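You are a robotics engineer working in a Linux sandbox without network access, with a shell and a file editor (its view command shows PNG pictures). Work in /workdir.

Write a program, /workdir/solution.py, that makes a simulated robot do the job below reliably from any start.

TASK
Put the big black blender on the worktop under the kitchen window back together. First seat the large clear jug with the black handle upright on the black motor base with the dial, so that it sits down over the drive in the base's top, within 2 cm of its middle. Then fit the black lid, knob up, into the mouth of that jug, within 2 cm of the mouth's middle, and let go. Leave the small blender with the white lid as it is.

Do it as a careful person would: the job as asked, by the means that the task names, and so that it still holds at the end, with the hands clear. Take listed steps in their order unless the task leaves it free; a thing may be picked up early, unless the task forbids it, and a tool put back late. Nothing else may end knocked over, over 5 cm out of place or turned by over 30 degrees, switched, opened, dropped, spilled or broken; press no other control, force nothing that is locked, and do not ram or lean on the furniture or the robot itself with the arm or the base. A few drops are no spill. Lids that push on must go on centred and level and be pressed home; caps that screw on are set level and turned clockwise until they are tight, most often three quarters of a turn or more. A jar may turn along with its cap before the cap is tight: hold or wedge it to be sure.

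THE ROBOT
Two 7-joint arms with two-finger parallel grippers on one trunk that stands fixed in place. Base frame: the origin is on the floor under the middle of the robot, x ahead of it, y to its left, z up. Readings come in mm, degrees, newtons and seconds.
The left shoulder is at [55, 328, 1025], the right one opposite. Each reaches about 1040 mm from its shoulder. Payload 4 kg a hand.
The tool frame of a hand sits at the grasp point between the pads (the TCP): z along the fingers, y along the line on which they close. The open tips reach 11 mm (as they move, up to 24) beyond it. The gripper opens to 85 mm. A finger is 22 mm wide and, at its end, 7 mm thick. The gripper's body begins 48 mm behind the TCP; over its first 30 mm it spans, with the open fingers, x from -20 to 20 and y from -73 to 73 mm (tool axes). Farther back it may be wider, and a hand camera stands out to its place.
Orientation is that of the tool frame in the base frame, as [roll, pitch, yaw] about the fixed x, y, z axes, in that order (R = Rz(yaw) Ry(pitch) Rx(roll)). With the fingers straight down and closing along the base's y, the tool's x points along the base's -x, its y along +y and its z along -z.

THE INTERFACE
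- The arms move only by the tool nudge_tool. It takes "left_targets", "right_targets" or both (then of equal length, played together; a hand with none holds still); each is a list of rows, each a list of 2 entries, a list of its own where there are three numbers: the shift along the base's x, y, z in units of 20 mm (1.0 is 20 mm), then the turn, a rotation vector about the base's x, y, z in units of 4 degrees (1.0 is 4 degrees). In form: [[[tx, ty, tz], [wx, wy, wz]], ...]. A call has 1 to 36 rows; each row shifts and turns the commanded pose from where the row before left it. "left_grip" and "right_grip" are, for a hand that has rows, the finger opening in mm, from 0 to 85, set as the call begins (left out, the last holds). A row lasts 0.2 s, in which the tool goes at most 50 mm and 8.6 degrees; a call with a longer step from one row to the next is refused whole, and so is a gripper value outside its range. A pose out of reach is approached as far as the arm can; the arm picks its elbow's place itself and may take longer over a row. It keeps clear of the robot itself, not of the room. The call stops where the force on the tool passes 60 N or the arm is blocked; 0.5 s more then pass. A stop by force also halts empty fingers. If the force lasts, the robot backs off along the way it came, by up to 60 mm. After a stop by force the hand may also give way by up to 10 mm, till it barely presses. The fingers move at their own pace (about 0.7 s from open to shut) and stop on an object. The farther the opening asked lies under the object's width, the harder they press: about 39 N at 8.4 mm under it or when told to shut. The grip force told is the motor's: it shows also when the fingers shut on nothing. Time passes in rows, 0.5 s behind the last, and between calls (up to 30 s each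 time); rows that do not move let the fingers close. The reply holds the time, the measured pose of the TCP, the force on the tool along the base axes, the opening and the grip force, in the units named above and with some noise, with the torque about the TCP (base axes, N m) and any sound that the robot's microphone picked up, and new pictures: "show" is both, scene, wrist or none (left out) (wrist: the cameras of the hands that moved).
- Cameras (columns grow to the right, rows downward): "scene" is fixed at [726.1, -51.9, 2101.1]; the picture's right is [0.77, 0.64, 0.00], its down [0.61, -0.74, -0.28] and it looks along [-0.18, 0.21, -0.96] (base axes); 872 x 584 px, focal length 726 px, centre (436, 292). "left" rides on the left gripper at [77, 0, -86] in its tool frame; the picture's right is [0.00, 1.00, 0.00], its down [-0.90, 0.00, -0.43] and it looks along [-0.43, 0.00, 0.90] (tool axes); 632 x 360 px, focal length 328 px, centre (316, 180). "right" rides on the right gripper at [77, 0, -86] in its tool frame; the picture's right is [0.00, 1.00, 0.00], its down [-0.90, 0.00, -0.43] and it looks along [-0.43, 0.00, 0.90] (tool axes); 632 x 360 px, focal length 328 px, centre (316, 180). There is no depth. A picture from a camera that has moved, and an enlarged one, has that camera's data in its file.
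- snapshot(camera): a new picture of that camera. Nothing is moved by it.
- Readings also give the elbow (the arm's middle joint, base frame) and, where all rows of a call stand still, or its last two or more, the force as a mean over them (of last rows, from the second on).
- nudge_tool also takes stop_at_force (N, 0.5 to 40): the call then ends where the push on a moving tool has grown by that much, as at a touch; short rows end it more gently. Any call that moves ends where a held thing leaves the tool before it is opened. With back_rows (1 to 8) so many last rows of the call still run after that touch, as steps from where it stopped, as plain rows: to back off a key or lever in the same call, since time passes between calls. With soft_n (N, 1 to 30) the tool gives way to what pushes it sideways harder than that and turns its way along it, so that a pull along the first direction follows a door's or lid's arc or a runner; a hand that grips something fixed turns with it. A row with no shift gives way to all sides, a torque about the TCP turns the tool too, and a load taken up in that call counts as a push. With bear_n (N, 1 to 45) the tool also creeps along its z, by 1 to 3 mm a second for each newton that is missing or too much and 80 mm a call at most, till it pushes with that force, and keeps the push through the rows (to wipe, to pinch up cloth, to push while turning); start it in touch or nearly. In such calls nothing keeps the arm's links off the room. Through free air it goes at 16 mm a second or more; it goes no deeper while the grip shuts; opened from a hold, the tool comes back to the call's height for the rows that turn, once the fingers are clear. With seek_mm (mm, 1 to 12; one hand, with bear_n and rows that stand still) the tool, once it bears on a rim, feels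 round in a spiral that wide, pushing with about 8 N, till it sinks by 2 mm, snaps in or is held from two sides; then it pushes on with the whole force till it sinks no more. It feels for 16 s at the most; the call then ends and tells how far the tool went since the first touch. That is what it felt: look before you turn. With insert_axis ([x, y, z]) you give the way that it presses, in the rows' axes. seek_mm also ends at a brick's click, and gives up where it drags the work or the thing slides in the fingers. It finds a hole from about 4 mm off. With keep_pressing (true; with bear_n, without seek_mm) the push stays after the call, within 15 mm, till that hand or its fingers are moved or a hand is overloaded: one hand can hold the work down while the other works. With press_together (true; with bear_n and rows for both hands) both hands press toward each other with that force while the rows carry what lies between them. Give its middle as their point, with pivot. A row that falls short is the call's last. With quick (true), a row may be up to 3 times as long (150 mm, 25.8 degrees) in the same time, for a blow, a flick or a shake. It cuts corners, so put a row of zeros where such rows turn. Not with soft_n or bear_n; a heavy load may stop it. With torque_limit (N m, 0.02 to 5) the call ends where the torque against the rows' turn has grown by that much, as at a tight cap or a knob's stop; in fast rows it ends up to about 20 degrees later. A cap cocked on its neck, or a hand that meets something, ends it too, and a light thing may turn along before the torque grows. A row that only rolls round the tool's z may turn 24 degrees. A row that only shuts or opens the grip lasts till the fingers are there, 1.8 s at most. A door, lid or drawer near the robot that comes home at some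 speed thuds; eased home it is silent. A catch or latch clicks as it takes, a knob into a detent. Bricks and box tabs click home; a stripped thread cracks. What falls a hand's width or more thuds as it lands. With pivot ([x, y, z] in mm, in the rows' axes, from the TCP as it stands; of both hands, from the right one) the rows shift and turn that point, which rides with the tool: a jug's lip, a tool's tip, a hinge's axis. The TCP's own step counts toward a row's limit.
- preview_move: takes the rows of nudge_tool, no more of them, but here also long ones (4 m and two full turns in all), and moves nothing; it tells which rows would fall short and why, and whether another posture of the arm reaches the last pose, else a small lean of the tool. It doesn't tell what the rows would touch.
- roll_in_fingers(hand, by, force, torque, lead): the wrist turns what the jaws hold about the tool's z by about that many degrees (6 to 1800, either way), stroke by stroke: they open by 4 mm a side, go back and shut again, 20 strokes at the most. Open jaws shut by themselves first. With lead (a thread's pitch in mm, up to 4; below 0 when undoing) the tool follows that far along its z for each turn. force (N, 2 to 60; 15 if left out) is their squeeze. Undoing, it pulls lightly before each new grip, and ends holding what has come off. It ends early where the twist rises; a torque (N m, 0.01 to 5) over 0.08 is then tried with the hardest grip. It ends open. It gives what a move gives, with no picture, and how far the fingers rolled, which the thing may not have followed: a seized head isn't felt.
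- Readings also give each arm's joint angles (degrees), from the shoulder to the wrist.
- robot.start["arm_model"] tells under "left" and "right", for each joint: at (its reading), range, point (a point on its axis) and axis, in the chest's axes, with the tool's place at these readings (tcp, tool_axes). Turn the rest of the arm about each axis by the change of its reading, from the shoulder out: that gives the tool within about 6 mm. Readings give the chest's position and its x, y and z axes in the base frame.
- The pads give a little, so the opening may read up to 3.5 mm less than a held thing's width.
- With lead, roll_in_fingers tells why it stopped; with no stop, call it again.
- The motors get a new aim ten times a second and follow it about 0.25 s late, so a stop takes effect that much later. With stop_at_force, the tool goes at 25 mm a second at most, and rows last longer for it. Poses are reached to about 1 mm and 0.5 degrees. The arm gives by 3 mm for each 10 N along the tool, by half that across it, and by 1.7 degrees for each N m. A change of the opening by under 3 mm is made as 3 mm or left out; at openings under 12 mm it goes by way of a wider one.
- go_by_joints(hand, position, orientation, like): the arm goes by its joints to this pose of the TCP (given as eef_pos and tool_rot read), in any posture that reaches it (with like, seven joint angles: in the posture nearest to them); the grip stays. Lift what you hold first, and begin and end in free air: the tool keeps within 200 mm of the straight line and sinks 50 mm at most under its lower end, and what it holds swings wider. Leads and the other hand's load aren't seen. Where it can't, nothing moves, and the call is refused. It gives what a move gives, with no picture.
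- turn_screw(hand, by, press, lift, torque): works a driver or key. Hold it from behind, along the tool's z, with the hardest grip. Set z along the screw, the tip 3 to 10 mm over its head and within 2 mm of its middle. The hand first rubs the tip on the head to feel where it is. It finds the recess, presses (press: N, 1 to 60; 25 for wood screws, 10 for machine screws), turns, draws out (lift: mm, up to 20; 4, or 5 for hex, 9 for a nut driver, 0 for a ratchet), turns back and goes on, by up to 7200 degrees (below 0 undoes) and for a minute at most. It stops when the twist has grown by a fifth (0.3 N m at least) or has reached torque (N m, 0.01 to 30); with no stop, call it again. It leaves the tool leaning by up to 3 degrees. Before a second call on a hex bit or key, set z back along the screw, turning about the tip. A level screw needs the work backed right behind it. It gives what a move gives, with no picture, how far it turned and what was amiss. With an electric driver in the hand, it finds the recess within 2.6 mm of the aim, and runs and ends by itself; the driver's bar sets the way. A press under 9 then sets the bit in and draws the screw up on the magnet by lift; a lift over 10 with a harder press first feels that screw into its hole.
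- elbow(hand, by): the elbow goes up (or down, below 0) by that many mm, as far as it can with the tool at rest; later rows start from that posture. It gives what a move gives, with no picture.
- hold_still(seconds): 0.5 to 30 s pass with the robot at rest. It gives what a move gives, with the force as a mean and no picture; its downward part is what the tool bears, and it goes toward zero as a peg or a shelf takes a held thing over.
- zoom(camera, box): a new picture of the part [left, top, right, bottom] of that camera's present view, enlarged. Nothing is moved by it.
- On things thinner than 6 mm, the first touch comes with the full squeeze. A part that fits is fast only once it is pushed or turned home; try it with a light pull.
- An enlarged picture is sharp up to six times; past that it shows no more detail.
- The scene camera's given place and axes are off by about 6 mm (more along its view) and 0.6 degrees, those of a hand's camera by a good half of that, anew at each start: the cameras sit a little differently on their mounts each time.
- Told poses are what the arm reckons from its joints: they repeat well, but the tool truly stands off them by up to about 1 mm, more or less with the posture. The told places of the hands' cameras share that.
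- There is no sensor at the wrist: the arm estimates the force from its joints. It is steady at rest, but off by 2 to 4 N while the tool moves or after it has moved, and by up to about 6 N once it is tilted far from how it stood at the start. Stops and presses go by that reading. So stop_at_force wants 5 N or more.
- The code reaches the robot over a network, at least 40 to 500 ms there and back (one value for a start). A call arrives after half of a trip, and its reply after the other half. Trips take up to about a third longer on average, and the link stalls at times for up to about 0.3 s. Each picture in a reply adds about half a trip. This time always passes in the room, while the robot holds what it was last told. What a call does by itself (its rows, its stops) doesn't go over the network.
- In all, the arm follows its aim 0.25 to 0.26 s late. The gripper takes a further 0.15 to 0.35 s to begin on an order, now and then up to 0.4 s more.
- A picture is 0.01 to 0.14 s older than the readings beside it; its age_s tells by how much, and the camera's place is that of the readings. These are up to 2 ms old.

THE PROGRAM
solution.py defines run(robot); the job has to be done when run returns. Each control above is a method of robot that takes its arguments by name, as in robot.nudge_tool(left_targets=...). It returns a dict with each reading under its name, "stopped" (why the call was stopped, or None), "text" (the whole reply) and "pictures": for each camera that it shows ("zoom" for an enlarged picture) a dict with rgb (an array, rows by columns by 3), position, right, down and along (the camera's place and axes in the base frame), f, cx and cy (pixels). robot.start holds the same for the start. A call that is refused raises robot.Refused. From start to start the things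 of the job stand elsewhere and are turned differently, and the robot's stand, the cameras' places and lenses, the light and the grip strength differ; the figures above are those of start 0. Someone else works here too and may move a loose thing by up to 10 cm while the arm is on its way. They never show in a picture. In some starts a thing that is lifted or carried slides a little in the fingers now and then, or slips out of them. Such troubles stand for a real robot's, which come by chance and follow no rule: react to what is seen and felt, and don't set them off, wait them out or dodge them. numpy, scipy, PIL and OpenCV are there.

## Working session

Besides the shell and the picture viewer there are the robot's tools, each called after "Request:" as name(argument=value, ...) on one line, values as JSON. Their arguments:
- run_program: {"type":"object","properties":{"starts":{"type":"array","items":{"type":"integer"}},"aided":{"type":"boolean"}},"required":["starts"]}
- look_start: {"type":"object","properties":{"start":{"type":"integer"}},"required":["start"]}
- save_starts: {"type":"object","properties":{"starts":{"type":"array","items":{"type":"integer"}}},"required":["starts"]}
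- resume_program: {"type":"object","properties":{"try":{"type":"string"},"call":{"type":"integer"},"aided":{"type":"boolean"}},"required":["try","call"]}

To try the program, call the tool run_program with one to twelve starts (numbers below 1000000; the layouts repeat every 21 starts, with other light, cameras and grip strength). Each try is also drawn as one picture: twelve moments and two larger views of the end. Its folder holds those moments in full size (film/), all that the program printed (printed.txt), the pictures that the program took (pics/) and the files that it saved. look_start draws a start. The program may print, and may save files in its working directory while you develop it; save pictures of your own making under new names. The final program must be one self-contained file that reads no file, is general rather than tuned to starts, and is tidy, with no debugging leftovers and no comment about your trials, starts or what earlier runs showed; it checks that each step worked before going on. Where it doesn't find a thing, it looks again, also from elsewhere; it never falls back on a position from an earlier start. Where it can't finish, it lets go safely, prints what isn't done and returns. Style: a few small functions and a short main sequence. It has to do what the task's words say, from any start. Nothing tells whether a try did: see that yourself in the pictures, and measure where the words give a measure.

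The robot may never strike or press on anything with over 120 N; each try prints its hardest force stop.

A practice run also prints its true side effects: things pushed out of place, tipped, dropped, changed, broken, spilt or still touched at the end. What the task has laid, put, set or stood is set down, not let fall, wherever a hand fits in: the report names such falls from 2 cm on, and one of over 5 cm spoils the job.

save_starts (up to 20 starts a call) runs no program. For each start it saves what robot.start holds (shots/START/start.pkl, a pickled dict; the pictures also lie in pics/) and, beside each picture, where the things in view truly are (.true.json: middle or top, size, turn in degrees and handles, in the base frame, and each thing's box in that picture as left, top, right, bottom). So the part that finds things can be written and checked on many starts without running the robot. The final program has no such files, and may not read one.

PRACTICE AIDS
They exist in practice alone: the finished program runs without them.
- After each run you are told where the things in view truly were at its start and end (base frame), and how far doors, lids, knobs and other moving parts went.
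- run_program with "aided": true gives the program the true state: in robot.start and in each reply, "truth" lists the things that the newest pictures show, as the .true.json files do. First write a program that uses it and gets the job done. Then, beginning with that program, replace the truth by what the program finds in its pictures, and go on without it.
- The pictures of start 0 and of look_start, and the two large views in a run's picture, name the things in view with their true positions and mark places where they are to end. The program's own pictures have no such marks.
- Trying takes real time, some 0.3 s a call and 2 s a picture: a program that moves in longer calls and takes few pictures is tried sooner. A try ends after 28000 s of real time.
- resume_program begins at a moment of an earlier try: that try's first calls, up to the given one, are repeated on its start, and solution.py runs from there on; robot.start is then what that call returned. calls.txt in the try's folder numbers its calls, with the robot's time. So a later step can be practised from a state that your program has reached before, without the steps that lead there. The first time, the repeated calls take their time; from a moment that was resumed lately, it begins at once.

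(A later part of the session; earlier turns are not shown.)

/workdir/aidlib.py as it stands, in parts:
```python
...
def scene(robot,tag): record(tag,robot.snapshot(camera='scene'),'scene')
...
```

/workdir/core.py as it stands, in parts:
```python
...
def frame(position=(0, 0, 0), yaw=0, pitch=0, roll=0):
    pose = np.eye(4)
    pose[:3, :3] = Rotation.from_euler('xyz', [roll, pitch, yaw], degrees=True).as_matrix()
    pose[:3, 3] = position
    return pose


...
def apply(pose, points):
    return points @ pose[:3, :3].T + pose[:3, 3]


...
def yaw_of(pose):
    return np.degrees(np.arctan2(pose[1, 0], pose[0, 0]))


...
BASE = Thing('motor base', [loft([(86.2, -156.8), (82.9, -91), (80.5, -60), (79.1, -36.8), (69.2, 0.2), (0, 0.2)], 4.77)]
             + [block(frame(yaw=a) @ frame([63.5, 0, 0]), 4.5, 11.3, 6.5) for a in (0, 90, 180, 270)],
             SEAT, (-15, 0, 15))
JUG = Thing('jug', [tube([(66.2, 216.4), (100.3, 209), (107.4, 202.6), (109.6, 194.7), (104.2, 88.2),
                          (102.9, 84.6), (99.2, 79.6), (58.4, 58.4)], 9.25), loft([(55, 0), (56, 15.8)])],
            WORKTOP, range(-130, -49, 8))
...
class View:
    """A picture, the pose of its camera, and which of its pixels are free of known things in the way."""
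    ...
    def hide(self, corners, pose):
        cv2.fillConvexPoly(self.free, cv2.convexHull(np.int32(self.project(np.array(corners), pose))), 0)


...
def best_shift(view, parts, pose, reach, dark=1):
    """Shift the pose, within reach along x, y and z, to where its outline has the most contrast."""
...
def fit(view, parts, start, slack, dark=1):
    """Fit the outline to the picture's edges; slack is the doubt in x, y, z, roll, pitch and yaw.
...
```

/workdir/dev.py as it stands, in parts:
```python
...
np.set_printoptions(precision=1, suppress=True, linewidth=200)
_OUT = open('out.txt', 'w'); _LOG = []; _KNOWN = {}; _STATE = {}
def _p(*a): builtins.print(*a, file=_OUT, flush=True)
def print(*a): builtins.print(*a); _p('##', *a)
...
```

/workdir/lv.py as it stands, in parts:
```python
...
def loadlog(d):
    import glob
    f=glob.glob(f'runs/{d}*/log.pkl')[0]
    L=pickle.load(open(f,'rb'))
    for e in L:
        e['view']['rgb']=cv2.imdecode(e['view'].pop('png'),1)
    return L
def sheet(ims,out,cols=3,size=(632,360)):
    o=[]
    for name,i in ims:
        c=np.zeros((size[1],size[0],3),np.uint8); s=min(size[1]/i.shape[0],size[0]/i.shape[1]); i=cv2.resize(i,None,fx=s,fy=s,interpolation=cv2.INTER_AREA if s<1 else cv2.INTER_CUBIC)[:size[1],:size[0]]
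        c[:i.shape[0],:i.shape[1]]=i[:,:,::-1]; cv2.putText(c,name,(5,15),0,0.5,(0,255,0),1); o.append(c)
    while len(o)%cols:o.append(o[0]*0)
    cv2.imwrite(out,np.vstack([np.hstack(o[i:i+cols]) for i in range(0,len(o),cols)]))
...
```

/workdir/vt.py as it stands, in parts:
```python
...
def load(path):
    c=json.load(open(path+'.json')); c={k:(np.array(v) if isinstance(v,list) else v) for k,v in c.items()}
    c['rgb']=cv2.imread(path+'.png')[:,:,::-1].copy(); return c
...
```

```bash
cd /workdir && cat lv.py && python3 - <<'E'
import pickle
for s in (9,):
    L=pickle.load(open(f'runs/020_start{s}/log.pkl','rb'))
    for i,e in enumerate(L):
        k=e['known']
        if 'cup lid' in k: print(i,e['tag'],round(e['clock']),k['cup lid']['centre'],k['cup lid'].get('tilt'),k['blender cup']['centre'] if 'blender cup' in k else None)
E
grep '^m ' runs/020_start9/out.txt | sed 's/  */ /g' | cut -c1-110 | sed -n 12,36p
```

```text
import sys,pickle,cv2,numpy as np
def loadlog(d):
    import glob
    f=glob.glob(f'runs/{d}*/log.pkl')[0]
    L=pickle.load(open(f,'rb'))
    for e in L:
        e['view']['rgb']=cv2.imdecode(e['view'].pop('png'),1)
    return L
def sheet(ims,out,cols=3,size=(632,360)):
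    o=[]
    for name,i in ims:
        c=np.zeros((size[1],size[0],3),np.uint8); s=min(size[1]/i.shape[0],size[0]/i.shape[1]); i=cv2.resize(i,None,fx=s,fy=s,interpolation=cv2.INTER_AREA if s<1 else cv2.INTER_CUBIC)[:size[1],:size[0]]
        c[:i.shape[0],:i.shape[1]]=i[:,:,::-1]; cv2.putText(c,name,(5,15),0,0.5,(0,255,0),1); o.append(c)
    while len(o)%cols:o.append(o[0]*0)
    cv2.imwrite(out,np.vstack([np.hstack(o[i:i+cols]) for i in range(0,len(o),cols)]))
if __name__=='__main__':
    tags=sys.argv[2].split(',')
    ims=[]
    for d in sys.argv[1].split(','):
        ims+=[(d+' '+e['tag'],e['view']['rgb']) for e in loadlog(d) if e['tag'] in tags or tags==['all']]
    sheet(ims[:int(sys.argv[3]) if len(sys.argv)>3 else 15],'v/a.png')
0 calib 2 [660.0, 300.0, 1213.0] 0 [660.0, 300.0, 1138.0]
1 calib 16 [660.0, 300.0, 1213.0] 0 [660.0, 300.0, 1138.0]
2 search 31 [660.0, 300.0, 1213.0] 0 [660.0, 300.0, 1138.0]
3 search 34 [660.0, 300.0, 1213.0] 0 [660.0, 300.0, 1138.0]
4 close_in 47 [660.0, 300.0, 1213.0] 0 [660.0, 300.0, 1138.0]
5 close_in 49 [660.0, 300.0, 1213.0] 0 [660.0, 300.0, 1138.0]
6 search 68 [660.0, 300.0, 1213.0] 0 [660.0, 300.0, 1138.0]
7 close_in 78 [660.0, 300.0, 1213.0] 0 [660.0, 300.0, 1138.0]
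8 close_in 80 [660.0, 300.0, 1213.0] 0 [660.0, 300.0, 1138.0]
9 close_in 86 [660.0, 300.0, 1213.0] 0 [660.0, 300.0, 1138.0]
10 close_in 90 [660.0, 300.0, 1213.0] 0 [660.0, 300.0, 1138.0]
11 place_jug 116 [660.0, 300.0, 1213.0] 0 [660.0, 300.0, 1138.0]
12 watch_jug 117 [660.0, 300.0, 1213.0] 0 [660.0, 300.0, 1138.0]
13 watch_jug 121 [659.0, 300.0, 1213.0] 0 [660.0, 300.0, 1138.0]
14 watch_jug 125 [659.0, 300.0, 1213.0] 0 [660.0, 300.0, 1138.0]
15 watch_jug 128 [659.0, 300.0, 1213.0] 0 [660.0, 300.0, 1138.0]
16 watch_jug 131 [659.0, 300.0, 1213.0] 0 [660.0, 300.0, 1138.0]
17 watch_jug 135 [659.0, 300.0, 1213.0] 0 [660.0, 300.0, 1138.0]
18 watch_jug 138 [659.0, 300.0, 1213.0] 0 [660.0, 300.0, 1138.0]
19 watch_jug 143 [659.0, 300.0, 1213.0] 0 [660.0, 300.0, 1138.0]
20 run 162 [659.0, 300.0, 1213.0] 0 [660.0, 300.0, 1138.0]
21 search 178 [659.0, 300.0, 1213.0] 0 [660.0, 300.0, 1138.0]
22 close_in 186 [659.0, 300.0, 1213.0] 0 [660.0, 300.0, 1138.0]
23 close_in 189 [659.0, 300.0, 1213.0] 0 [660.0, 300.0, 1138.0]
24 close_in 192 [659.0, 300.0, 1213.0] 0 [660.0, 300.0, 1138.0]
25 watch_lid 197 [659.0, 300.0, 1213.0] 0 [660.0, 300.0, 1138.0]
26 watch_lid 200 [659.0, 300.0, 1213.0] 0 [660.0, 300.0, 1138.0]
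27 watch_lid 204 [659.0, 300.0, 1213.0] 0 [660.0, 300.0, 1138.0]
28 watch_lid 208 [659.0, 300.0, 1213.0] 0 [660.0, 300.0, 1138.0]
29 watch_lid 211 [659.0, 300.0, 1213.0] 0 [660.0, 300.0, 1138.0]
30 watch_lid 214 [659.0, 300.0, 1213.0] 0 [660.0, 300.0, 1138.0]
31 place_lid 230 [659.0, 300.0, 1213.0] 0 [660.0, 300.0, 1138.0]
m 79 l close_in [ 379 46 1146] [-38 -59 -75 129 44 11 1] F [ 2 -2 1] w36 
m 85 l close_in [ 424 47 1135] [ -52 -46 -100 134 111 37 -70] F [ 2 -2 2] w36 
m 89 l close_in [ 469 46 1138] [ -67 -37 -113 132 119 47 -72] F [ 0 -1 1] w36 
m 93 l carry [ 469 47 1162] [ -63 -33 -109 131 119 46 -67] F [ 0 -2 -4] w19 
m 96 l carry [ 470 47 1328] [-33 -16 -83 112 96 45 -16] F [ 1 -1 -5] w20 
m 99 l carry [ 495 347 1399] [ -2 -26 -3 118 112 6 -10] F [ 2 -1 -6] w20 
m 103 l carry [ 755 348 1398] [ 15 10 17 88 165 9 -65] F [ 0 -3 -3] w20 
m 104 l carry [ 755 349 1364] [ 10 11 12 94 168 16 -68] F [ 2 -3 -5] w22 
m 109 r place_jug [ 330 50 1150] [-21 -24 -81 138 -38 -29 6] F [-1 2 4] w0 
m 115 r place_jug [ 573 432 1096] [-102 -68 -147 53 -67 -37 30] F [-2 0 5] w0 
m 120 l seat_jug [ 735 329 1325] [ 19 10 17 101 159 22 -53] F [ 2 -3 -4] w22 
m 124 l seat_jug [ 750 359 1305] [ 28 15 25 98 131 26 -30] F [ 0 -2 -6] w22 
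m 127 l seat_jug [ 750 394 1304] [ 24 15 25 98 134 26 -33] F [ 2 -2 -5] w22 
m 130 l seat_jug [ 751 395 1303] [ 21 14 23 98 139 22 -37] F [ 1 -3 -5] w22 
m 134 l seat_jug [ 751 394 1288] [ 20 15 22 100 141 24 -39] F [-1 -3 -1] w22 STOP stopped in row 9 (left hand)
m 142 l place_jug [ 683 387 1289] [-30 8 -28 114 176 33 -70] F [ 1 -2 2] w36 
m 147 r place_jug [ 330 49 1150] [ -64 -2 -141 139 -57 -52 32] F [-2 2 4] w0 
m 154 r place_jug [ 281 -479 1280] [ 5 -51 30 113 -4 53 30] F [-1 2 4] w0 
m 157 l run [ 633 382 1328] [-107 6 -104 115 174 26 -67] F [ 2 -2 1] w85 
m 161 l view_from_front [ 575 372 1369] [-100 0 -120 83 60 60 -67] F [ 1 -4 0] w85 
m 164 l withdraw [ 540 350 1386] [ -94 4 -126 82 66 72 -70] F [ 2 -2 -2] w85 
m 167 l withdraw [ 330 380 1330] [ -98 47 -173 102 62 96 -53] F [ 2 -1 0] w85 
m 177 l find [ 330 380 1330] [ 3 -40 10 102 -1 60 8] F [ 2 -1 2] w85 
m 184 l take_lid [ 543 463 1184] [-84 -14 -74 111 40 24 -63] F [ 0 -4 0] w60 
m 186 l close_in [ 508 436 1060] [-100 -32 -82 132 36 -2 -73] F [-1 -4 3] w60 
```

```bash
cd /workdir && python3 lv.py 020_start9 place_jug,watch_jug 9 && python3 - <<'E'
import cv2
i=cv2.imread('v/a.png'); cv2.imwrite('v/a.png',cv2.resize(i,None,fx=0.75,fy=0.75,interpolation=cv2.INTER_AREA))
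E
```

```text
(no output)
```

View /workdir/v/a.png

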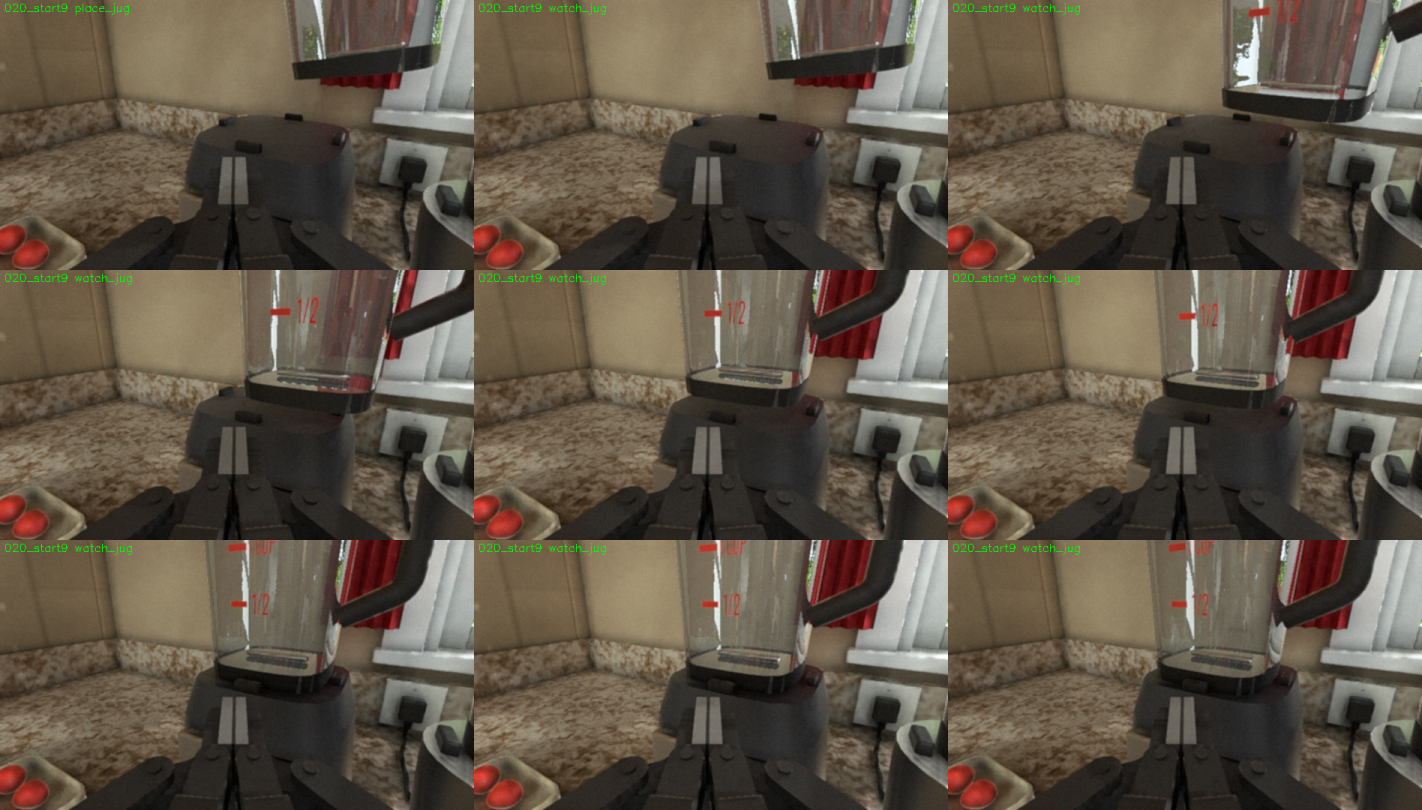

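```bash
cd /workdir && cat > t10.py <<'E'
import sys,pickle,re,numpy as np
import core as C
from scipy.spatial.transform import Rotation
np.set_printoptions(precision=1,suppress=True,linewidth=200)
def true(K,name):
    if name == 'jug':
        j = K['blender jug']; m = K['jug blender jug mouth']['top']
        src = np.array([[0, 0, 227], [108, 0, 141], [27.5, 0, 117.5]]); dst = np.array([m, j['handles'][0], j['centre']])
        if j['tilt'] <= 0: return C.frame([m[0], m[1], m[2] - 227], j['yaw'])
        R, _ = Rotation.align_vectors(dst - dst.mean(0), src - src.mean(0)); T = np.eye(4); T[:3, :3] = R.as_matrix(); T[:3, 3] = dst.mean(0) - R.apply(src.mean(0)); return T
    if name == 'lid': l = K['blender lid']; return C.frame(np.array(l['centre']) - [0, 0, 21], l['yaw'])
    b = K['jug blender base']; return C.frame(b['top'], b['yaw'])
def six(T): return np.r_[T[:3, 3], Rotation.from_matrix(T[:3, :3]).as_euler('xyz', degrees=True)]
E
ls runs/020_start9; head -c 1500 runs/020_start9/calls.txt; for s in 1 11; do echo "=== $s"; grep -v '^m ' runs/020_start$s/out.txt | sed 's/  */ /g' | cut -c1-100; done
```

```text
calls.txt
film
film.png
log.pkl
out.txt
pics
printed.txt
solution.py
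1 1.6 s nudge_tool
2 2.5 s nudge_tool
3 5.0 s nudge_tool
4 13.8 s go_by_joints
5 15.5 s nudge_tool
6 16.4 s nudge_tool
7 18.8 s nudge_tool
8 28.7 s go_by_joints
9 29.6 s nudge_tool
10 30.6 s nudge_tool
11 33.5 s nudge_tool
12 34.4 s nudge_tool
13 38.4 s nudge_tool
14 45.8 s nudge_tool
15 46.7 s nudge_tool
16 48.1 s nudge_tool
17 49.0 s nudge_tool
18 51.2 s nudge_tool
19 53.0 s nudge_tool
20 55.5 s nudge_tool
21 60.5 s nudge_tool
22 64.9 s go_by_joints
23 67.6 s nudge_tool
24 68.5 s nudge_tool
25 72.6 s nudge_tool
26 76.9 s nudge_tool
27 77.8 s nudge_tool
28 79.3 s nudge_tool
29 80.2 s nudge_tool
30 84.9 s nudge_tool
31 85.8 s nudge_tool
32 88.7 s nudge_tool
33 89.5 s nudge_tool
34 91.8 s nudge_tool
35 93.2 s nudge_tool
36 95.5 s nudge_tool
37 99.3 s nudge_tool
38 103.2 s nudge_tool
39 104.4 s nudge_tool
40 109.0 s nudge_tool
41 115.1 s nudge_tool
42 116.1 s nudge_tool
43 117.1 s nudge_tool
44 120.4 s nudge_tool
45 121.4 s nudge_tool
46 124.1 s nudge_tool
47 125.0 s nudge_tool
48 127.4 s nudge_tool
49 128.3 s nudge_tool
50 130.0 s nudge_tool
51 130.9 s nudge_tool
52 133.6 s nudge_tool
53 134.6 s nudge_tool
54 136.8 s nudge_tool
55 137.7 s nudge_tool
56 142.2 s nudge_tool
57 143.1 s nudge_tool
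58 147.3 s nudge_tool
59 154.4 s nudge_tool
60 156.6 s nudge_tool
61 161.1 s nudge_tool
62 162.0 s nudge_tool
63 163.8 s nudge_tool
64 164.7 s nudge_tool
65 167.1 s nudge_tool
66 176.0 s go_by_joints
67 176.9 s nudge_tool
68 177.8 s nudge_tool
69 180.6 s nudge_tool
70 183.7 s nudge_tool
7=== 1
calib [-0.5 1.7 9. 0. 0. 0.1] sup 0.92
calib [ 1.4 -3.8 2.3 0.2 0.1 0.2] sup 0.89
see 2 search motor base sup 0.77 true [ 780 475 1080] y-90 t0 err [ 1.3 -2.4 -0. ] y-0.0 t0.0
see 3 search jug sup 0.81 true [564 275 925] y-90 t0 err [ 0.9 -1.8 -0. ] y-0.3 t0.0
see 4 close_in jug sup 0.84 true [564 275 925] y-90 t0 err [-0.7 -1.5 -0.2] y-0.3 t0.1
see 5 close_in jug sup 0.85 true [564 275 925] y-90 t0 err [-1.1 -0.8 -0.6] y0.5 t0.2
see 6 close_in jug sup 0.85 true [564 275 925] y-90 t0 err [ 0.4 -2.1 -1. ] y-1.9 t0.2
see 7 close_in jug sup 0.83 true [564 275 925] y-90 t0 err [-1.5 -1.2 -1.4] y-0.0 t0.2
see 8 place_jug motor base sup 0.69 true [ 780 475 1080] y-90 t0 err [-0.9 1.3 1.4] y0.2 t0.1
see 9 watch_jug jug sup 0.96 true [ 808 415 1146] y-101 t6 err [1.9 0.4 1.3] y1.0 t5.9
see 10 watch_jug jug sup 0.94 true [ 790 436 1115] y-91 t0 err [ 1.5 -0. 1.7] y-1.0 t0.5
see 11 watch_jug jug sup 0.91 true [ 776 440 1096] y-89 t1 err [3.3 1.9 0.8] y-1.3 t0.2
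see 12 watch_jug jug sup 0.95 true [ 778 474 1096] y-89 t0 err [0.6 3.2 1.4] y1.0 t1.3
see 13 watch_jug jug sup 0.79 true [ 778 474 1081] y-89 t0 err [-0.4 2. 0.7] y-0.7 t0.1
see 14 watch_jug jug sup 0.79 true [ 777 475 1080] y-89 t0 err [0.5 1.1 1.6] y-0.0 t0.5
see 15 watch_jug jug sup 0.82 true [ 777 475 1080] y-89 t0 err [0.7 1. 1.5] y-0.5 t0.6
see 16 run jug sup 0.69 true [ 777 475 1080] y-89 t0 err [ 0.9 -2.1 0. ] y-0.0 t0.0
see 17 search lid sup 1.00 true [591 467 925] y-6 t0 err [ 0.7 -2.9 0. ] y-0.3 t0.0
see 18 close_in lid sup 0.98 true [591 467 925] y-6 t0 err [ 0.3 -2.3 0. ] y-0.3 t0.0
see 19 close_in lid sup 1.00 true [591 467 925] y-6 t0 err [ 0.3 -2. 0. ] y-0.3 t0.0
see 20 close_in lid sup 0.99 true [591 467 925] y-6 t0 err [ 0.9 -1.8 -0.1] y-0.3 t0.0
see 21 watch_lid sup 1.00 true [592 467 950] y-6 t0 err [ 0.1 -1.6 -0.5] y-0.6 t0.4 slid [ 0.2 0.3 -
see 22 watch_lid sup 0.89 true [ 592 465 1135] y-6 t0 err [-0.1 -1.9 -0.1] y-0.1 t0.2 slid [-0.2 0.1
see 23 watch_lid sup 1.00 true [ 528 425 1335] y1 t1 err [ 0.2 -1.5 0.1] y-0.2 t0.3 slid [-0. 0.1 0.
see 24 watch_lid sup 1.00 true [ 774 435 1335] y1 t0 err [ 0.6 -1.7 -0.1] y-0.3 t0.4 slid [0. 0.1 0.
see 25 watch_lid sup 1.00 true [ 775 436 1331] y2 t1 err [ 0. -1.5 0.1] y-0.8 t0.4 slid [-0.2 -0. 0.
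see 26 watch_lid sup 1.00 true [ 775 441 1320] y1 t6 err [ 0.6 -2.2 -0.2] y0.2 t6.0 slid [-0.1 0.2 -
see 27 place_lid lid sup 0.89 true [ 777 475 1307] y0 t0 err [ 1.5 -1. -0.2] y0.8 t0.3
## The jug is seated on its base and the lid is in its mouth.
=== 11
calib [-1.1 2.1 2.2 -0.2 -0. 0.1] sup 0.93
calib [1.4 1.2 4.2 0. 0. 0.1] sup 0.84
see 2 search motor base sup 0.80 true [ 730 525 1080] y-90 t0 err [4.5 0.6 0.1] y0.1 t0.0
see 3 search jug sup 0.52 true [517 58 925] y-90 t0 err [ 3.4 -1.8 0. ] y-0.3 t0.0
see 4 search jug sup 0.70 true [517 58 925] y-90 t0 err [ 2.2 -0.5 0. ] y-0.1 t0.0
see 5 close_in jug sup 0.86 true [517 58 925] y-90 t0 err [ 0.7 -1.4 -0.2] y-0.1 t0.1
see 6 close_in jug sup 0.87 true [517 58 925] y-90 t0 err [ 0.3 -0.9 -0.1] y0.3 t0.1
see 7 close_in jug sup 0.89 true [517 58 925] y-90 t0 err [ 1.2 -0.6 0.1] y-0.2 t0.1
see 8 close_in jug sup 0.85 true [517 58 925] y-90 t0 err [ 1.6 -1.2 0.2] y-1.1 t0.1
see 9 place_jug motor base sup 0.74 true [ 730 525 1080] y-90 t0 err [ 0.5 -2.2 1.2] y0.0 t0.1
see 10 watch_jug jug sup 0.99 true [ 755 475 1147] y-93 t2 err [ 3.9 -1. 1. ] y1.7 t2.1
see 11 watch_jug jug sup 0.90 true [ 741 485 1117] y-93 t1 err [ 0.7 -2.4 0.3] y0.1 t0.5
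see 12 watch_jug jug sup 0.84 true [ 726 490 1098] y-89 t0 err [ 3.3 -3. -0.3] y-3.0 t0.4
see 13 watch_jug jug sup 0.90 true [ 727 524 1094] y-88 t0 err [ 3. -1.6 1.4] y0.3 t1.1
see 14 watch_jug jug sup 0.85 true [ 729 525 1081] y-88 t1 err [ 1. -3.1 0.4] y-2.5 t0.1
see 15 watch_jug jug sup 0.84 true [ 727 526 1080] y-88 t0 err [ 1.2 -3.9 0.4] y-2.3 t0.9
see 16 watch_jug jug sup 0.85 true [ 726 526 1080] y-88 t0 err [ 1.7 -3.5 0.5] y-2.7 t0.9
see 17 run jug sup 0.59 true [ 726 526 1080] y-88 t0 err [ 8. 1. -0.1] y-3.2 t0.1
see 18 search lid sup 1.00 true [472 504 925] y-166 t0 err [ 3.2 -0.4 0. ] y0.2 t0.0
see 19 close_in lid sup 1.00 true [472 504 925] y-166 t0 err [0.9 0.7 0.3] y0.2 t0.0
see 20 close_in lid sup 1.00 true [472 504 925] y-166 t0 err [1. 0.5 0.3] y0.4 t0.0
see 21 close_in lid sup 1.00 true [472 504 925] y-166 t0 err [0.9 0.3 0.3] y0.4 t0.0
see 22 watch_lid sup 1.00 true [472 504 950] y-165 t0 err [0.9 0.3 0.2] y-0.6 t0.2 slid [-0.2 0. 0.4
see 23 watch_lid sup 0.99 true [ 475 503 1135] y-165 t0 err [ 0.6 0.9 -0.1] y-0.6 t0.1 slid [ 0. 0. 
see 24 watch_lid sup 1.00 true [ 482 486 1334] y179 t0 err [1.1 0.9 0.4] y-0.5 t0.4 slid [-0.2 0. -0
see 25 watch_lid sup 1.00 true [ 728 487 1336] y179 t0 err [ 0.9 -0.2 -0.3] y-0.4 t0.5 slid [ 0.3 -0
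see 26 watch_lid sup 1.00 true [ 728 489 1330] y179 t0 err [1.3 0.2 0.3] y-0.0 t0.1 slid [-0.2 0.1 -
see 27 watch_lid sup 0.99 true [ 729 492 1320] y179 t6 err [ 0.8 0.4 -0.7] y-0.0 t5.9 slid [ 0.2 0.1
see 28 place_lid lid sup 0.87 true [ 731 527 1307] y179 t0 err [0.9 0.2 1.4] y0.2 t0.4
## The jug is seated on its base and the lid is in its mouth.
```

```bash
cd /workdir && python3 lv.py 020_start0,020_start1,020_start7,020_start9,020_start11,020_start16 run 6 && python3 - <<'E'
import cv2
i=cv2.imread('v/a.png'); cv2.imwrite('v/a.png',cv2.resize(i,None,fx=0.8,fy=0.8,interpolation=cv2.INTER_AREA))
E
```

```text
(no output)
```

View /workdir/v/a.png

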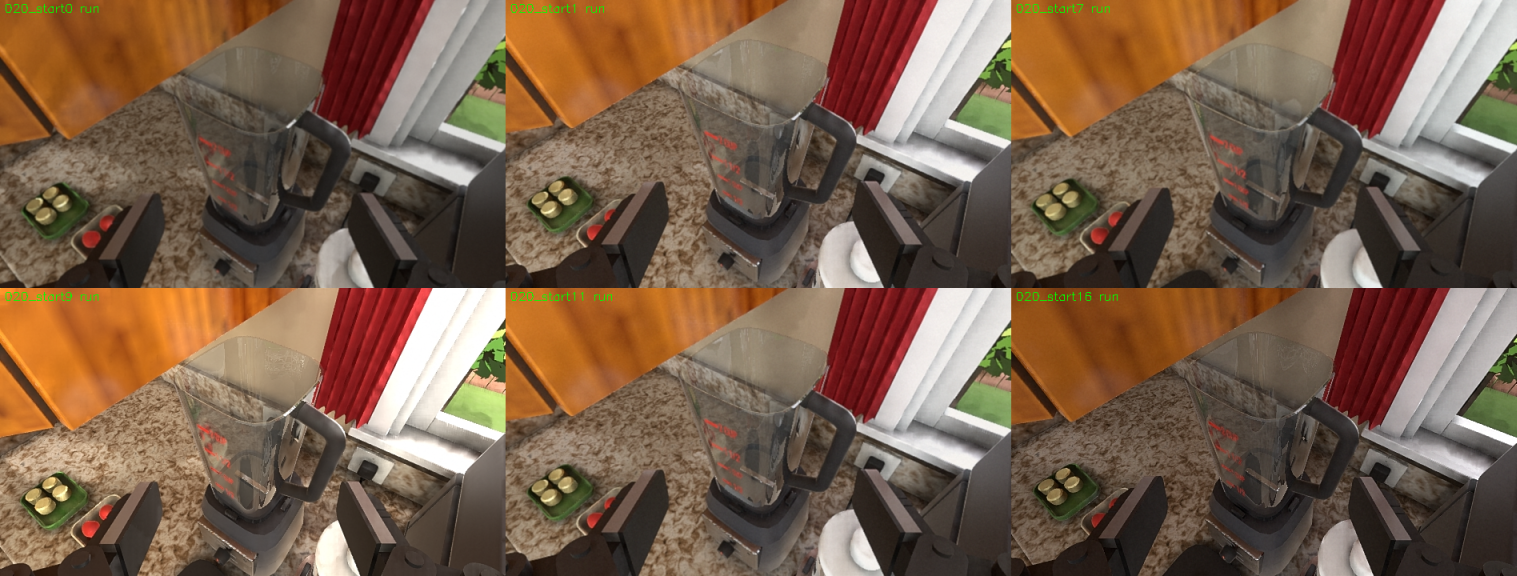

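```bash
cd /workdir && cat > t11.py <<'E'
from t10 import *
from lv import loadlog
import glob
def mk(e):
    v=C.View(e['view'],e['mount']); return v
runs=[d.split('/')[1] for d in sorted(glob.glob('runs/019_*')+glob.glob('runs/020_*'))]
for d in runs:
    import glob as g
    L=pickle.load(open(f'runs/{d}/log.pkl','rb'))
    import cv2
    e=[e for e in L if e['tag']=='run'][0]; e['view']['rgb']=cv2.imdecode(e['view']['png'],1)
    v=mk(e); G=true(e['known'],'jug'); name,guess,reach,slack,T,s=e['calls'][0]
    wl=[x for x in L if x['tag']=='watch_lid'][-2]; le=C.apply(wl['calls'][0][4],np.array([0,0,21.]))-np.array(wl['known']['blender lid']['centre'])
    def er(T): return np.r_[(T-G)[:2,3]-le[:2],C.yaw_of(T)-C.yaw_of(G)]
    out=[er(guess),er(T)]
    for sl in ((3,0.1,0.3,0.1,0.1,3),(3,0.3,0.3,0.1,0.1,3),(3,3,0.3,0.1,0.1,3)):
        out.append(er(C.fit(v,C.JUG.parts,guess,sl)[0]))
    B=true(e['known'],'base') if 'jug blender base' in e['known'] else None
    b,s=C.fit(v,C.BASE.parts,B@C.frame([2,2,0]),(5,5,0.3,0.1,0.1,1))
    print(d[4:].ljust(8),*out,'base',(b-B)[:2,3]-le[:2],'%.2f'%s)
E
python3 t11.py
```

```text
start14  [ 1.4  0.5 -0.5] [-0.3 -0.7 -0.4] [ 1.4 -0.8 -1.3] [ 1.2 -0.8 -1.1] [-0.3 -0.6 -0.2] base [-1.  -1.1] 0.36
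start2   [ 0.7  0.6 -1.3] [ 0.5 -1.  -0.7] [ 0.6 -0.8 -0.3] [ 0.5 -0.8 -0.3] [-1.  -0.7  0.7] base [-0.4 -0.2] 0.33
start0   [ 1.6 -1.2 -0.9] [ 0.2 -0.5 -0.5] [ 1.6 -0.3 -1. ] [ 1.6 -0.3 -1. ] [ 6.2 -0.5 -3.7] base [ 0.2 -0.5] 0.31
start1   [ 0.7  2.5 -0.5] [ 0.9 -0.7 -0. ] [ 0.7 -0.5  0.4] [ 0.7 -0.5  0.4] [ 0.6 -0.5  0.4] base [ 1.5 -0.3] 0.37
start11  [ 0.3 -3.6 -2.7] [ 6.7  0.8 -3.2] [0.4 0.8 0.4] [0.5 0.8 0.4] [ 7.   0.7 -3.5] base [1.1 1.2] 0.35
start16  [0.6 2.1 0.4] [ 0.5 -0.4  0.4] [ 0.6 -0.4  0.3] [ 0.6 -0.4  0.4] [ 0.3 -0.4  0.5] base [ 1.2 -0.1] 0.39
start7   [ 1.2  1.9 -2.2] [ 5.7  1.3 -2.1] [1.2 1.4 0.5] [1.3 1.4 0.5] [1.9 1.4 0.1] base [4.1 2.7] 0.38
start9   [-1.   0.   1.5] [-1.8 -0.4  0.9] [-1.  -0.6  0.2] [-1.  -0.6  0.2] [-0.9 -0.6  0.1] base [1.5 0.5] 0.45
```

```bash
cd /workdir && python3 lv.py 020_start0,020_start9 close_in 12 && python3 - <<'E'
from lv import *
ims=[]
for d in ('020_start0','020_start1','020_start9'):
    L=loadlog(d); i=[k for k,e in enumerate(L) if e['tag']=='place_jug'][0]
    ims.append((d,L[i-1]['view']['rgb']))
for d in ('020_start16',):
    L=loadlog(d)
    ims+=[(d,L[i]['view']['rgb']) for i in (22,23,24)]
sheet(ims,'v/a.png',size=(500,285))
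E
```

```text
(no output)
```

View /workdir/v/a.png

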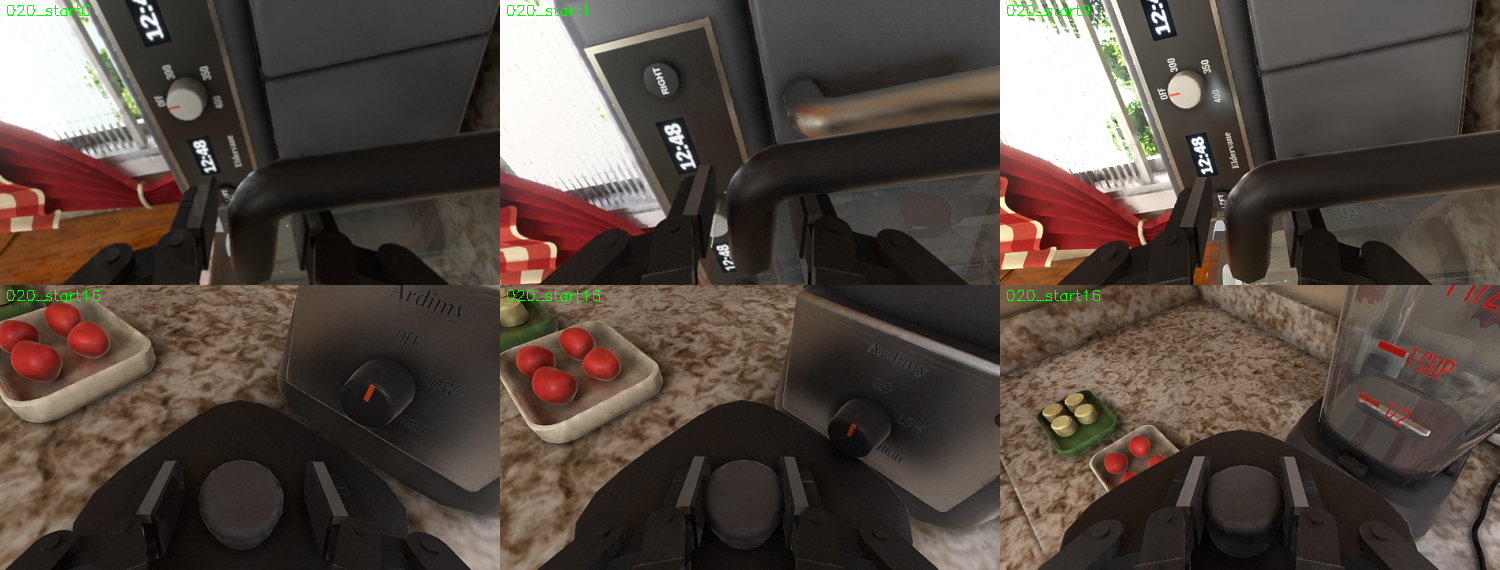

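```bash
cd /workdir && python3 - <<'E'
import pickle
L=pickle.load(open('runs/020_start16/log.pkl','rb'))
for i in (22,23,24,25,26):
    k=L[i]['known']; print(i,k['jug blender speed dial'],k['blender lid'])
E
python3 - <<'E'
import json,glob
for s in range(21):
    T=json.load(open(glob.glob(f'/workdir/shots/{s}/pics/*scene.true.json')[0]))
    T=T if isinstance(T,list) else T.get('things',T)
    K={t['name']:t for t in T}
    b=K['jug blender base']['top']; l=K['blender lid']; j=K['jug blender jug mouth']['top']
    print(s,b[:2],'lid',l['centre'][0]-b[0],l['centre'][1]-b[1],round(l['yaw'])%90,'jug',j[0]-b[0],j[1]-b[1])
E
```

```text
22 {'name': 'jug blender speed dial', 'centre': [678.0, 425.0, 985.0], 'handles': [[676.0, 425.0, 985.0]], 'moves': 'turns', 'axis': [1.0, 0.0, 0.0], 'pivot': [688.0, 425.0, 985.0], 'now': 0.0, 'shut_open': [0.0, 120.0]} {'name': 'blender lid', 'centre': [605.0, 440.0, 946.0], 'size': [140.0, 140.0, 42.0], 'yaw': 92.0, 'tilt': 0, 'foot_top_z': [925.0, 967.0], 'handles': [[605.0, 440.0, 957.0]]}
23 {'name': 'jug blender speed dial', 'centre': [678.0, 425.0, 985.0], 'handles': [[676.0, 425.0, 985.0]], 'moves': 'turns', 'axis': [1.0, 0.0, 0.0], 'pivot': [688.0, 425.0, 985.0], 'now': 0.0, 'shut_open': [0.0, 120.0]} {'name': 'blender lid', 'centre': [606.0, 439.0, 971.0], 'size': [140.0, 140.0, 42.0], 'yaw': 92.0, 'tilt': 0, 'foot_top_z': [950.0, 992.0], 'handles': [[606.0, 439.0, 982.0]]}
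24 {'name': 'jug blender speed dial', 'centre': [678.0, 425.0, 985.0], 'handles': [[676.0, 425.0, 985.0]], 'moves': 'turns', 'axis': [1.0, 0.0, 0.0], 'pivot': [688.0, 425.0, 985.0], 'now': 0.0, 'shut_open': [0.0, 120.0]} {'name': 'blender lid', 'centre': [599.0, 437.0, 1155.0], 'size': [140.0, 140.0, 42.0], 'yaw': 94.0, 'tilt': 16, 'foot_top_z': [1108.0, 1202.0], 'handles': [[602.0, 439.0, 1165.0]]}
25 {'name': 'jug blender speed dial', 'centre': [678.0, 425.0, 985.0], 'handles': [[676.0, 425.0, 985.0]], 'moves': 'turns', 'axis': [1.0, 0.0, 0.0], 'pivot': [688.0, 425.0, 985.0], 'now': 0.7, 'shut_open': [0.0, 120.0]} {'name': 'blender lid', 'centre': [528.0, 390.0, 946.0], 'size': [140.0, 140.0, 42.0], 'yaw': 120.0, 'tilt': 0, 'foot_top_z': [925.0, 967.0], 'handles': [[528.0, 390.0, 957.0]]}
26 {'name': 'jug blender speed dial', 'centre': [678.0, 425.0, 985.0], 'handles': [[676.0, 425.0, 985.0]], 'moves': 'turns', 'axis': [1.0, 0.0, 0.0], 'pivot': [688.0, 425.0, 985.0], 'now': 0.7, 'shut_open': [0.0, 120.0]} {'name': 'blender lid', 'centre': [528.0, 390.0, 946.0], 'size': [140.0, 140.0, 42.0], 'yaw': 120.0, 'tilt': 0, 'foot_top_z': [925.0, 967.0], 'handles': [[528.0, 390.0, 957.0]]}
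0 [780.0, 425.0] lid -251.0 -49.0 58 jug -267.0 -324.0
1 [780.0, 475.0] lid -189.0 -8.0 84 jug -216.0 -200.0
2 [680.0, 425.0] lid -230.0 63.0 89 jug -244.0 -127.0
3 [780.0, 425.0] lid -274.0 -17.0 1 jug -273.0 -327.0
4 [830.0, 425.0] lid -246.0 -122.0 13 jug -286.0 -405.0
5 [830.0, 425.0] lid -264.0 -92.0 22 jug -282.0 -503.0
6 [830.0, 425.0] lid -264.0 -211.0 62 jug -263.0 -487.0
7 [680.0, 425.0] lid -207.0 20.0 68 jug -226.0 -266.0
8 [730.0, 425.0] lid -238.0 20.0 28 jug -242.0 -472.0
9 [730.0, 475.0] lid -185.0 -9.0 84 jug -254.0 -406.0
10 [730.0, 425.0] lid -222.0 24.0 38 jug -214.0 -250.0
11 [730.0, 525.0] lid -258.0 -21.0 14 jug -213.0 -467.0
12 [780.0, 425.0] lid -244.0 0.0 8 jug -271.0 -235.0
13 [780.0, 425.0] lid -235.0 42.0 54 jug -234.0 -273.0
14 [730.0, 425.0] lid -249.0 -79.0 51 jug -256.0 -501.0
15 [830.0, 425.0] lid -234.0 -5.0 20 jug -277.0 -459.0
16 [780.0, 425.0] lid -175.0 15.0 2 jug -234.0 -503.0
17 [830.0, 425.0] lid -233.0 -59.0 69 jug -269.0 -433.0
18 [730.0, 425.0] lid -230.0 -139.0 11 jug -260.0 -461.0
19 [780.0, 475.0] lid -217.0 51.0 9 jug -212.0 -151.0
20 [730.0, 425.0] lid -225.0 55.0 77 jug -256.0 -302.0
```

```bash
cd /workdir && sed -i 's/^_OUT = open/_OUT = open/' dev.py && python3 - <<'E'
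from t10 import *
import glob,re
for d in sorted(glob.glob('runs/019_*')+glob.glob('runs/020_*')):
    L=pickle.load(open(f'{d}/log.pkl','rb'))
    W=[e for e in L if e['tag']=='watch_jug']
    e=W[-2]; G=true(e['known'],'jug'); G2=true(W[-1]['known'],'jug'); G0=true(W[-3]['known'],'jug')
    # left tool pose from joints line
    lines=[l for l in open(d+'/out.txt') if l.startswith('m ') and ' l seat_jug' in l]
    p=np.array(re.findall(r'-?\d+',lines[-1].split('seat_jug')[1])[:3],float)
    print(d,'tool in jug',C.apply(np.linalg.inv(G),p),'open moved',six(np.linalg.inv(G0)@G),'retreat moved',six(np.linalg.inv(G)@G2), lines[-1].split(' w')[1][:3])
E
grep -n "'cup lid'" -r shots/0/pics/*scene.true.json | head -1 | cut -c1-10; python3 - <<'E'
import json,glob
T=json.load(open(glob.glob('/workdir/shots/0/pics/*scene.true.json')[0]))
T=T if isinstance(T,list) else T.get('things',T)
for t in T:
    if t['name'] in('cup lid','blender cup','personal blender','jug blender','blender jug'): print(t)
E
```

```text
runs/019_start14 tool in jug [ 84.  13. 211.] open moved [-2. -2. -1.  0.  0.  0.] retreat moved [-2. -1.  0.  0.  0.  0.] 22 
runs/019_start2 tool in jug [ 87.1   2.5 210. ] open moved [ 0.3 -0.7 -0.9  0.3 -0.1  1.8] retreat moved [0. 0. 0. 0. 0. 0.] 20 
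runs/020_start0 tool in jug [ 85.   9. 212.] open moved [-1.  0. -1.  0.  0.  0.] retreat moved [-1.  0.  0.  0.  0.  0.] 20 
runs/020_start1 tool in jug [ 91.1   4.4 209. ] open moved [-1. -1. -1.  0.  0.  0.] retreat moved [0. 0. 0. 0. 0. 0.] 21 
runs/020_start11 tool in jug [ 86.4  11.  212. ] open moved [-1.4 -1.8 -0.8 -0.5 -0.4 -0.3] retreat moved [-0. -1.  0.  0.  0. -0.] 20 
runs/020_start16 tool in jug [ 89.   4. 210.] open moved [ 0. -1. -1.  0.  0.  1.] retreat moved [0. 0. 0. 0. 0. 0.] 20 
runs/020_start7 tool in jug [ 87.2   5.  213. ] open moved [ 1.7 -0.1 -1.1  1.   0.   2.3] retreat moved [ 0.  0.  0.  0.  0. -0.] 20 
runs/020_start9 tool in jug [ 85.  20. 208.] open moved [-2. -1. -1.  0.  0.  0.] retreat moved [ 0. -4.  0.  0.  0. -3.] 22 
{'name': 'blender jug', 'centre': [513.0, 74.0, 1043.0], 'size': [191.0, 136.0, 235.0], 'yaw': -90.0, 'tilt': 0, 'foot_top_z': [925.0, 1160.0], 'handles': [[513.0, -7.0, 1066.0]], 'box': [322, 245, 442, 386]}
{'name': 'blender cup', 'centre': [710.0, 250.0, 1138.0], 'size': [84.0, 84.0, 125.0], 'yaw': -90.0, 'tilt': 0, 'foot_top_z': [1075.0, 1200.0], 'box': [534, 304, 584, 348]}
{'name': 'cup lid', 'centre': [710.0, 250.0, 1213.0], 'size': [88.0, 88.0, 42.0], 'yaw': -90.0, 'tilt': 0, 'foot_top_z': [1192.0, 1234.0], 'handles': [[710.0, 250.0, 1224.0]], 'box': [539, 268, 609, 336]}
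{'name': 'personal blender', 'centre': [710.0, 250.0, 1004.0], 'size': [116.0, 116.0, 158.0], 'yaw': -90.0, 'tilt': 0, 'foot_top_z': [925.0, 1083.0], 'box': [508, 295, 593, 377]}
```

```bash
cd /workdir && cat > t12.py <<'E'
from t10 import *
import glob,cv2,time
def load(d,tag):
    L=pickle.load(open(f'{d}/log.pkl','rb')); o=[]
    for e in L:
        if e['tag']==tag:
            e['view']['rgb']=cv2.imdecode(e['view']['png'],1); o.append(e)
    return o
def view(e):
    v=C.View(e['view'],e['mount'])
    if e['tag']=='calib': return v
    w=e['width']; gap, tip = w / 2, 24 - 13 * (w / 85) ** 2
    finger = 12, [(gap - 1, tip), (gap + 9, tip), (gap + 18, tip - 38), (gap - 1, -55)]
    links = 20, [(gap + 2, tip - 45), (gap + 38, tip - 51), (0, -62), (gap / 2 + 55, -62)]
    for side in (1, -1):
        for half, corners in (finger, links):
            v.hide([(x, side * y, z) for x in (-half, half) for y, z in corners], e['tool'])
    return v
RUNS=sorted(glob.glob('runs/019_*')+glob.glob('runs/02*'))
if __name__=='__main__':
  for d in RUNS:
    e=load(d,'watch_jug')[0]; v=view(e); G=true(e['known'],'jug'); _,guess,reach,slack,T,s=e['calls'][0]
    print(d,'true slide',six(np.linalg.inv(guess)@G))
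    piv=C.frame([88,0,211.7])
    for yaw,tilt in ((0,0),(0,-4),(-12,-7),(12,-7),(-6,-4)):
        g=guess@piv@C.frame(yaw=yaw,pitch=tilt)@np.linalg.inv(piv)
        p,s=C.fit(v,C.JUG.parts,C.best_shift(v,C.JUG.parts,g,(24,24,24))[0],slack)
        p2,s2=C.fit(v,C.JUG.parts,p,slack)
        print('   ',yaw,tilt,six(np.linalg.inv(G)@p),'%.2f'%s,six(np.linalg.inv(G)@p2),'%.2f'%s2)
E
python3 t12.py | sed 's/  */ /g'
```

```text
runs/019_start14 true slide [ 7.3 1.6 -2.5 0.9 -1.8 0.2]
 0 0 [-0.4 3.4 -0.8 -0.4 -0.3 0.6] 0.98 [-0.5 3.1 -0.8 -0.4 -0.3 0.9] 0.98
 0 -4 [-0.5 3.5 -0.9 -0.5 -0.3 0.9] 0.98 [-0.6 3.1 -0.8 -0.4 -0.2 1.1] 0.98
 -12 -7 [ 0.4 4.4 -0.6 -0.1 -0.3 -7.1] 0.95 [ 0.8 2.7 -0.5 -0. -0.2 -4.7] 0.99
 12 -7 [-3.1 3.2 -0.6 -0.2 -0.3 8.5] 0.99 [-2.3 3. -0.5 -0.1 -0.3 6.5] 0.99
 -6 -4 [-15. 3.9 0.3 0.9 -0.3 -4.1] 0.82 [-14.8 3.7 1.2 1.8 -0.2 -2.9] 0.83
runs/019_start2 true slide [ 5.5 4. -1.8 0.3 -1.6 -0.1]
 0 0 [-0.7 2.6 0.8 -0. -0.1 1.2] 0.99 [-0.8 2.4 0.8 -0.1 -0.1 1.6] 0.99
 0 -4 [-0.9 2.9 0.6 -0.2 -0.1 1.7] 0.99 [-1. 2.5 0.7 -0.1 -0.1 2. ] 0.99
 -12 -7 [-0.3 5.1 0.6 -0.3 -0.1 -7.2] 0.97 [ 0.4 2.5 0.8 -0.1 -0.1 -4.4] 0.99
 12 -7 [-3.8 2.5 1.2 0.3 -0.1 10.1] 0.98 [-2.7 2.2 0.9 0.1 -0.1 7.7] 0.97
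 -6 -4 [ 0.3 3.3 0.9 0. -0.1 -4.8] 0.99 [ 0.5 2.1 1. 0.2 -0. -3.5] 0.99
runs/020_start0 true slide [ 9.2 3.2 -2. 1. -1.7 -1.7]
 0 0 [-1.8 4.3 -1.1 -1.5 -0.1 7.8] 0.92 [-0. 3.1 -0.6 -1. -0.2 2.5] 0.95
 0 -4 [ 0.4 3.4 -0.7 -1. -0.3 1.3] 0.93 [ 0.3 3.2 -0.7 -1. -0.3 1.3] 0.94
 -12 -7 [ 0.6 5.5 -1.1 -1.3 -0.4 -3.5] 0.96 [ 1.1 3.1 -0.9 -1.2 -0.4 -2.1] 0.93
 12 -7 [-2.6 3.8 -1.3 -1.7 0. 10.2] 0.92 [-0.1 3. -0.6 -1. -0.1 3. ] 0.95
 -6 -4 [ 1.2 2.9 -0.8 -1.1 -0.3 -2.6] 0.96 [ 0.8 3. -0.8 -1.1 -0.3 0.1] 0.95
runs/020_start1 true slide [ 18.7 6.6 -3. -1.7 -5.5 -10.5]
 0 0 [-0.6 1.8 1.5 0.8 -0. 1. ] 0.96 [-0.9 3.1 1.4 0.7 -0.1 -0.1] 0.96
 0 -4 [-0.9 3.2 1.5 0.8 -0.1 0.5] 0.98 [-1. 3.2 1.4 0.7 -0.1 -0.2] 0.96
 -12 -7 [-1. 3.4 1.4 0.8 -0.1 -0.3] 0.95 [-0.9 2.9 1.4 0.8 -0.1 -0. ] 0.97
 12 -7 [-9.1 7.9 0.7 -0.4 -0.7 17.8] 0.87 [-8.9 8.4 0.5 -0.6 -0.8 16.5] 0.85
 -6 -4 [-0.9 6.4 3.2 2.4 -0.4 10.1] 0.95 [-0.9 4.2 3. 2.3 -0.3 11. ] 0.90
runs/020_start11 true slide [10.9 1.2 -3.3 0.4 -2.3 -3.4]
 0 0 [0.8 3.9 1. 0. 0.2 1.7] 0.99 [ 1.1 3.8 0.9 -0. 0.2 0.4] 0.99
 0 -4 [ 0.9 3.8 1. -0. 0.2 1.2] 0.99 [ 1.1 3.8 0.9 -0. 0.2 0.2] 0.98
 -12 -7 [ 0.6 5.9 0.7 -0.3 0.1 -2.9] 1.00 [ 1.4 3.5 1. 0.1 0.2 -0.6] 0.98
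 12 -7 [-3.5 4.5 1.7 0.8 0.1 13.8] 0.96 [-1.5 4.1 1.2 0.2 0.2 9.1] 0.96
 -6 -4 [ 1.5 3.8 1.1 0.1 0.2 -2.3] 0.98 [ 1.2 3.9 1.3 0.3 0.2 -0.6] 1.00
runs/020_start16 true slide [ 5.1 1.4 -1.5 0.5 -2.2 1.1]
 0 0 [ 0.3 1.3 0.7 0.2 -0. 1.1] 0.97 [ 0.1 0.7 0.8 0.3 -0. 1.9] 0.97
 0 -4 [-14.6 2.3 1.6 1.1 -0. -1.1] 0.83 [-14.5 2.4 2.3 1.8 0. -1.4] 0.83
 -12 -7 [ 0.7 4.7 0.6 0. -0.1 -9.7] 0.96 [ 1.2 1.9 1. 0.5 0.1 -7.6] 0.97
 12 -7 [-2.1 0.8 1. 0.5 -0.1 8.2] 0.96 [-1.6 0.8 1. 0.4 -0.1 6.9] 0.98
 -6 -4 [-15.5 3.4 2.5 2. 0.1 -4.3] 0.82 [-15.1 2.6 2.5 2.1 0.1 -3. ] 0.82
runs/020_start7 true slide [ 7.4 5. -2.2 -0.7 -2.3 -4.6]
 0 0 [-2.4 4.9 2.4 0.8 -0.2 3.9] 0.96 [-2. 4.4 2.4 0.8 -0.1 3.1] 0.97
 0 -4 [-2.3 4.7 2.4 0.8 -0.2 3.9] 0.96 [-2. 4.3 2.4 0.8 -0.1 3.2] 0.96
 -12 -7 [-2. 8.1 3. 1.4 -0. -5.7] 0.97 [-1.3 5. 2.9 1.4 0. -3.3] 1.00
 12 -7 [-4.4 3.4 2.3 0.7 -0.3 12.3] 0.97 [-3.1 3.1 2.2 0.6 -0.2 9.6] 0.97
 -6 -4 [-1.5 4.7 2.7 1.1 -0.1 0.2] 0.96 [-1.6 4.6 2.7 1.2 -0.1 0.5] 0.98
runs/020_start9 true slide [ 30.6 10. -5.5 3.2 -7. -12.9]
 0 0 [-21.2 1. 0.7 -0.8 0.1 11.5] 0.69 [-23.3 -1.5 1.5 0.1 0. 10.7] 0.70
 0 -4 [-20. 1.3 1. -0.5 0.1 11.2] 0.68 [-16.5 -0.7 1.6 0.2 0.1 9.8] 0.71
 -12 -7 [ 1.5 2.1 1.2 -0.3 -0. -0.3] 0.96 [ 1.6 1.6 1.4 -0.1 0. -0. ] 0.97
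 12 -7 [-1.9 -3.5 2.7 1.1 0.6 21.1] 0.88 [-1.1 -3.1 2.8 1.2 0.5 18.7] 0.90
 -6 -4 [ 0.1 2.5 1.3 -0.1 0.1 4.9] 0.94 [ 1.8 1.2 1.4 -0.1 0. 0.4] 0.98
```

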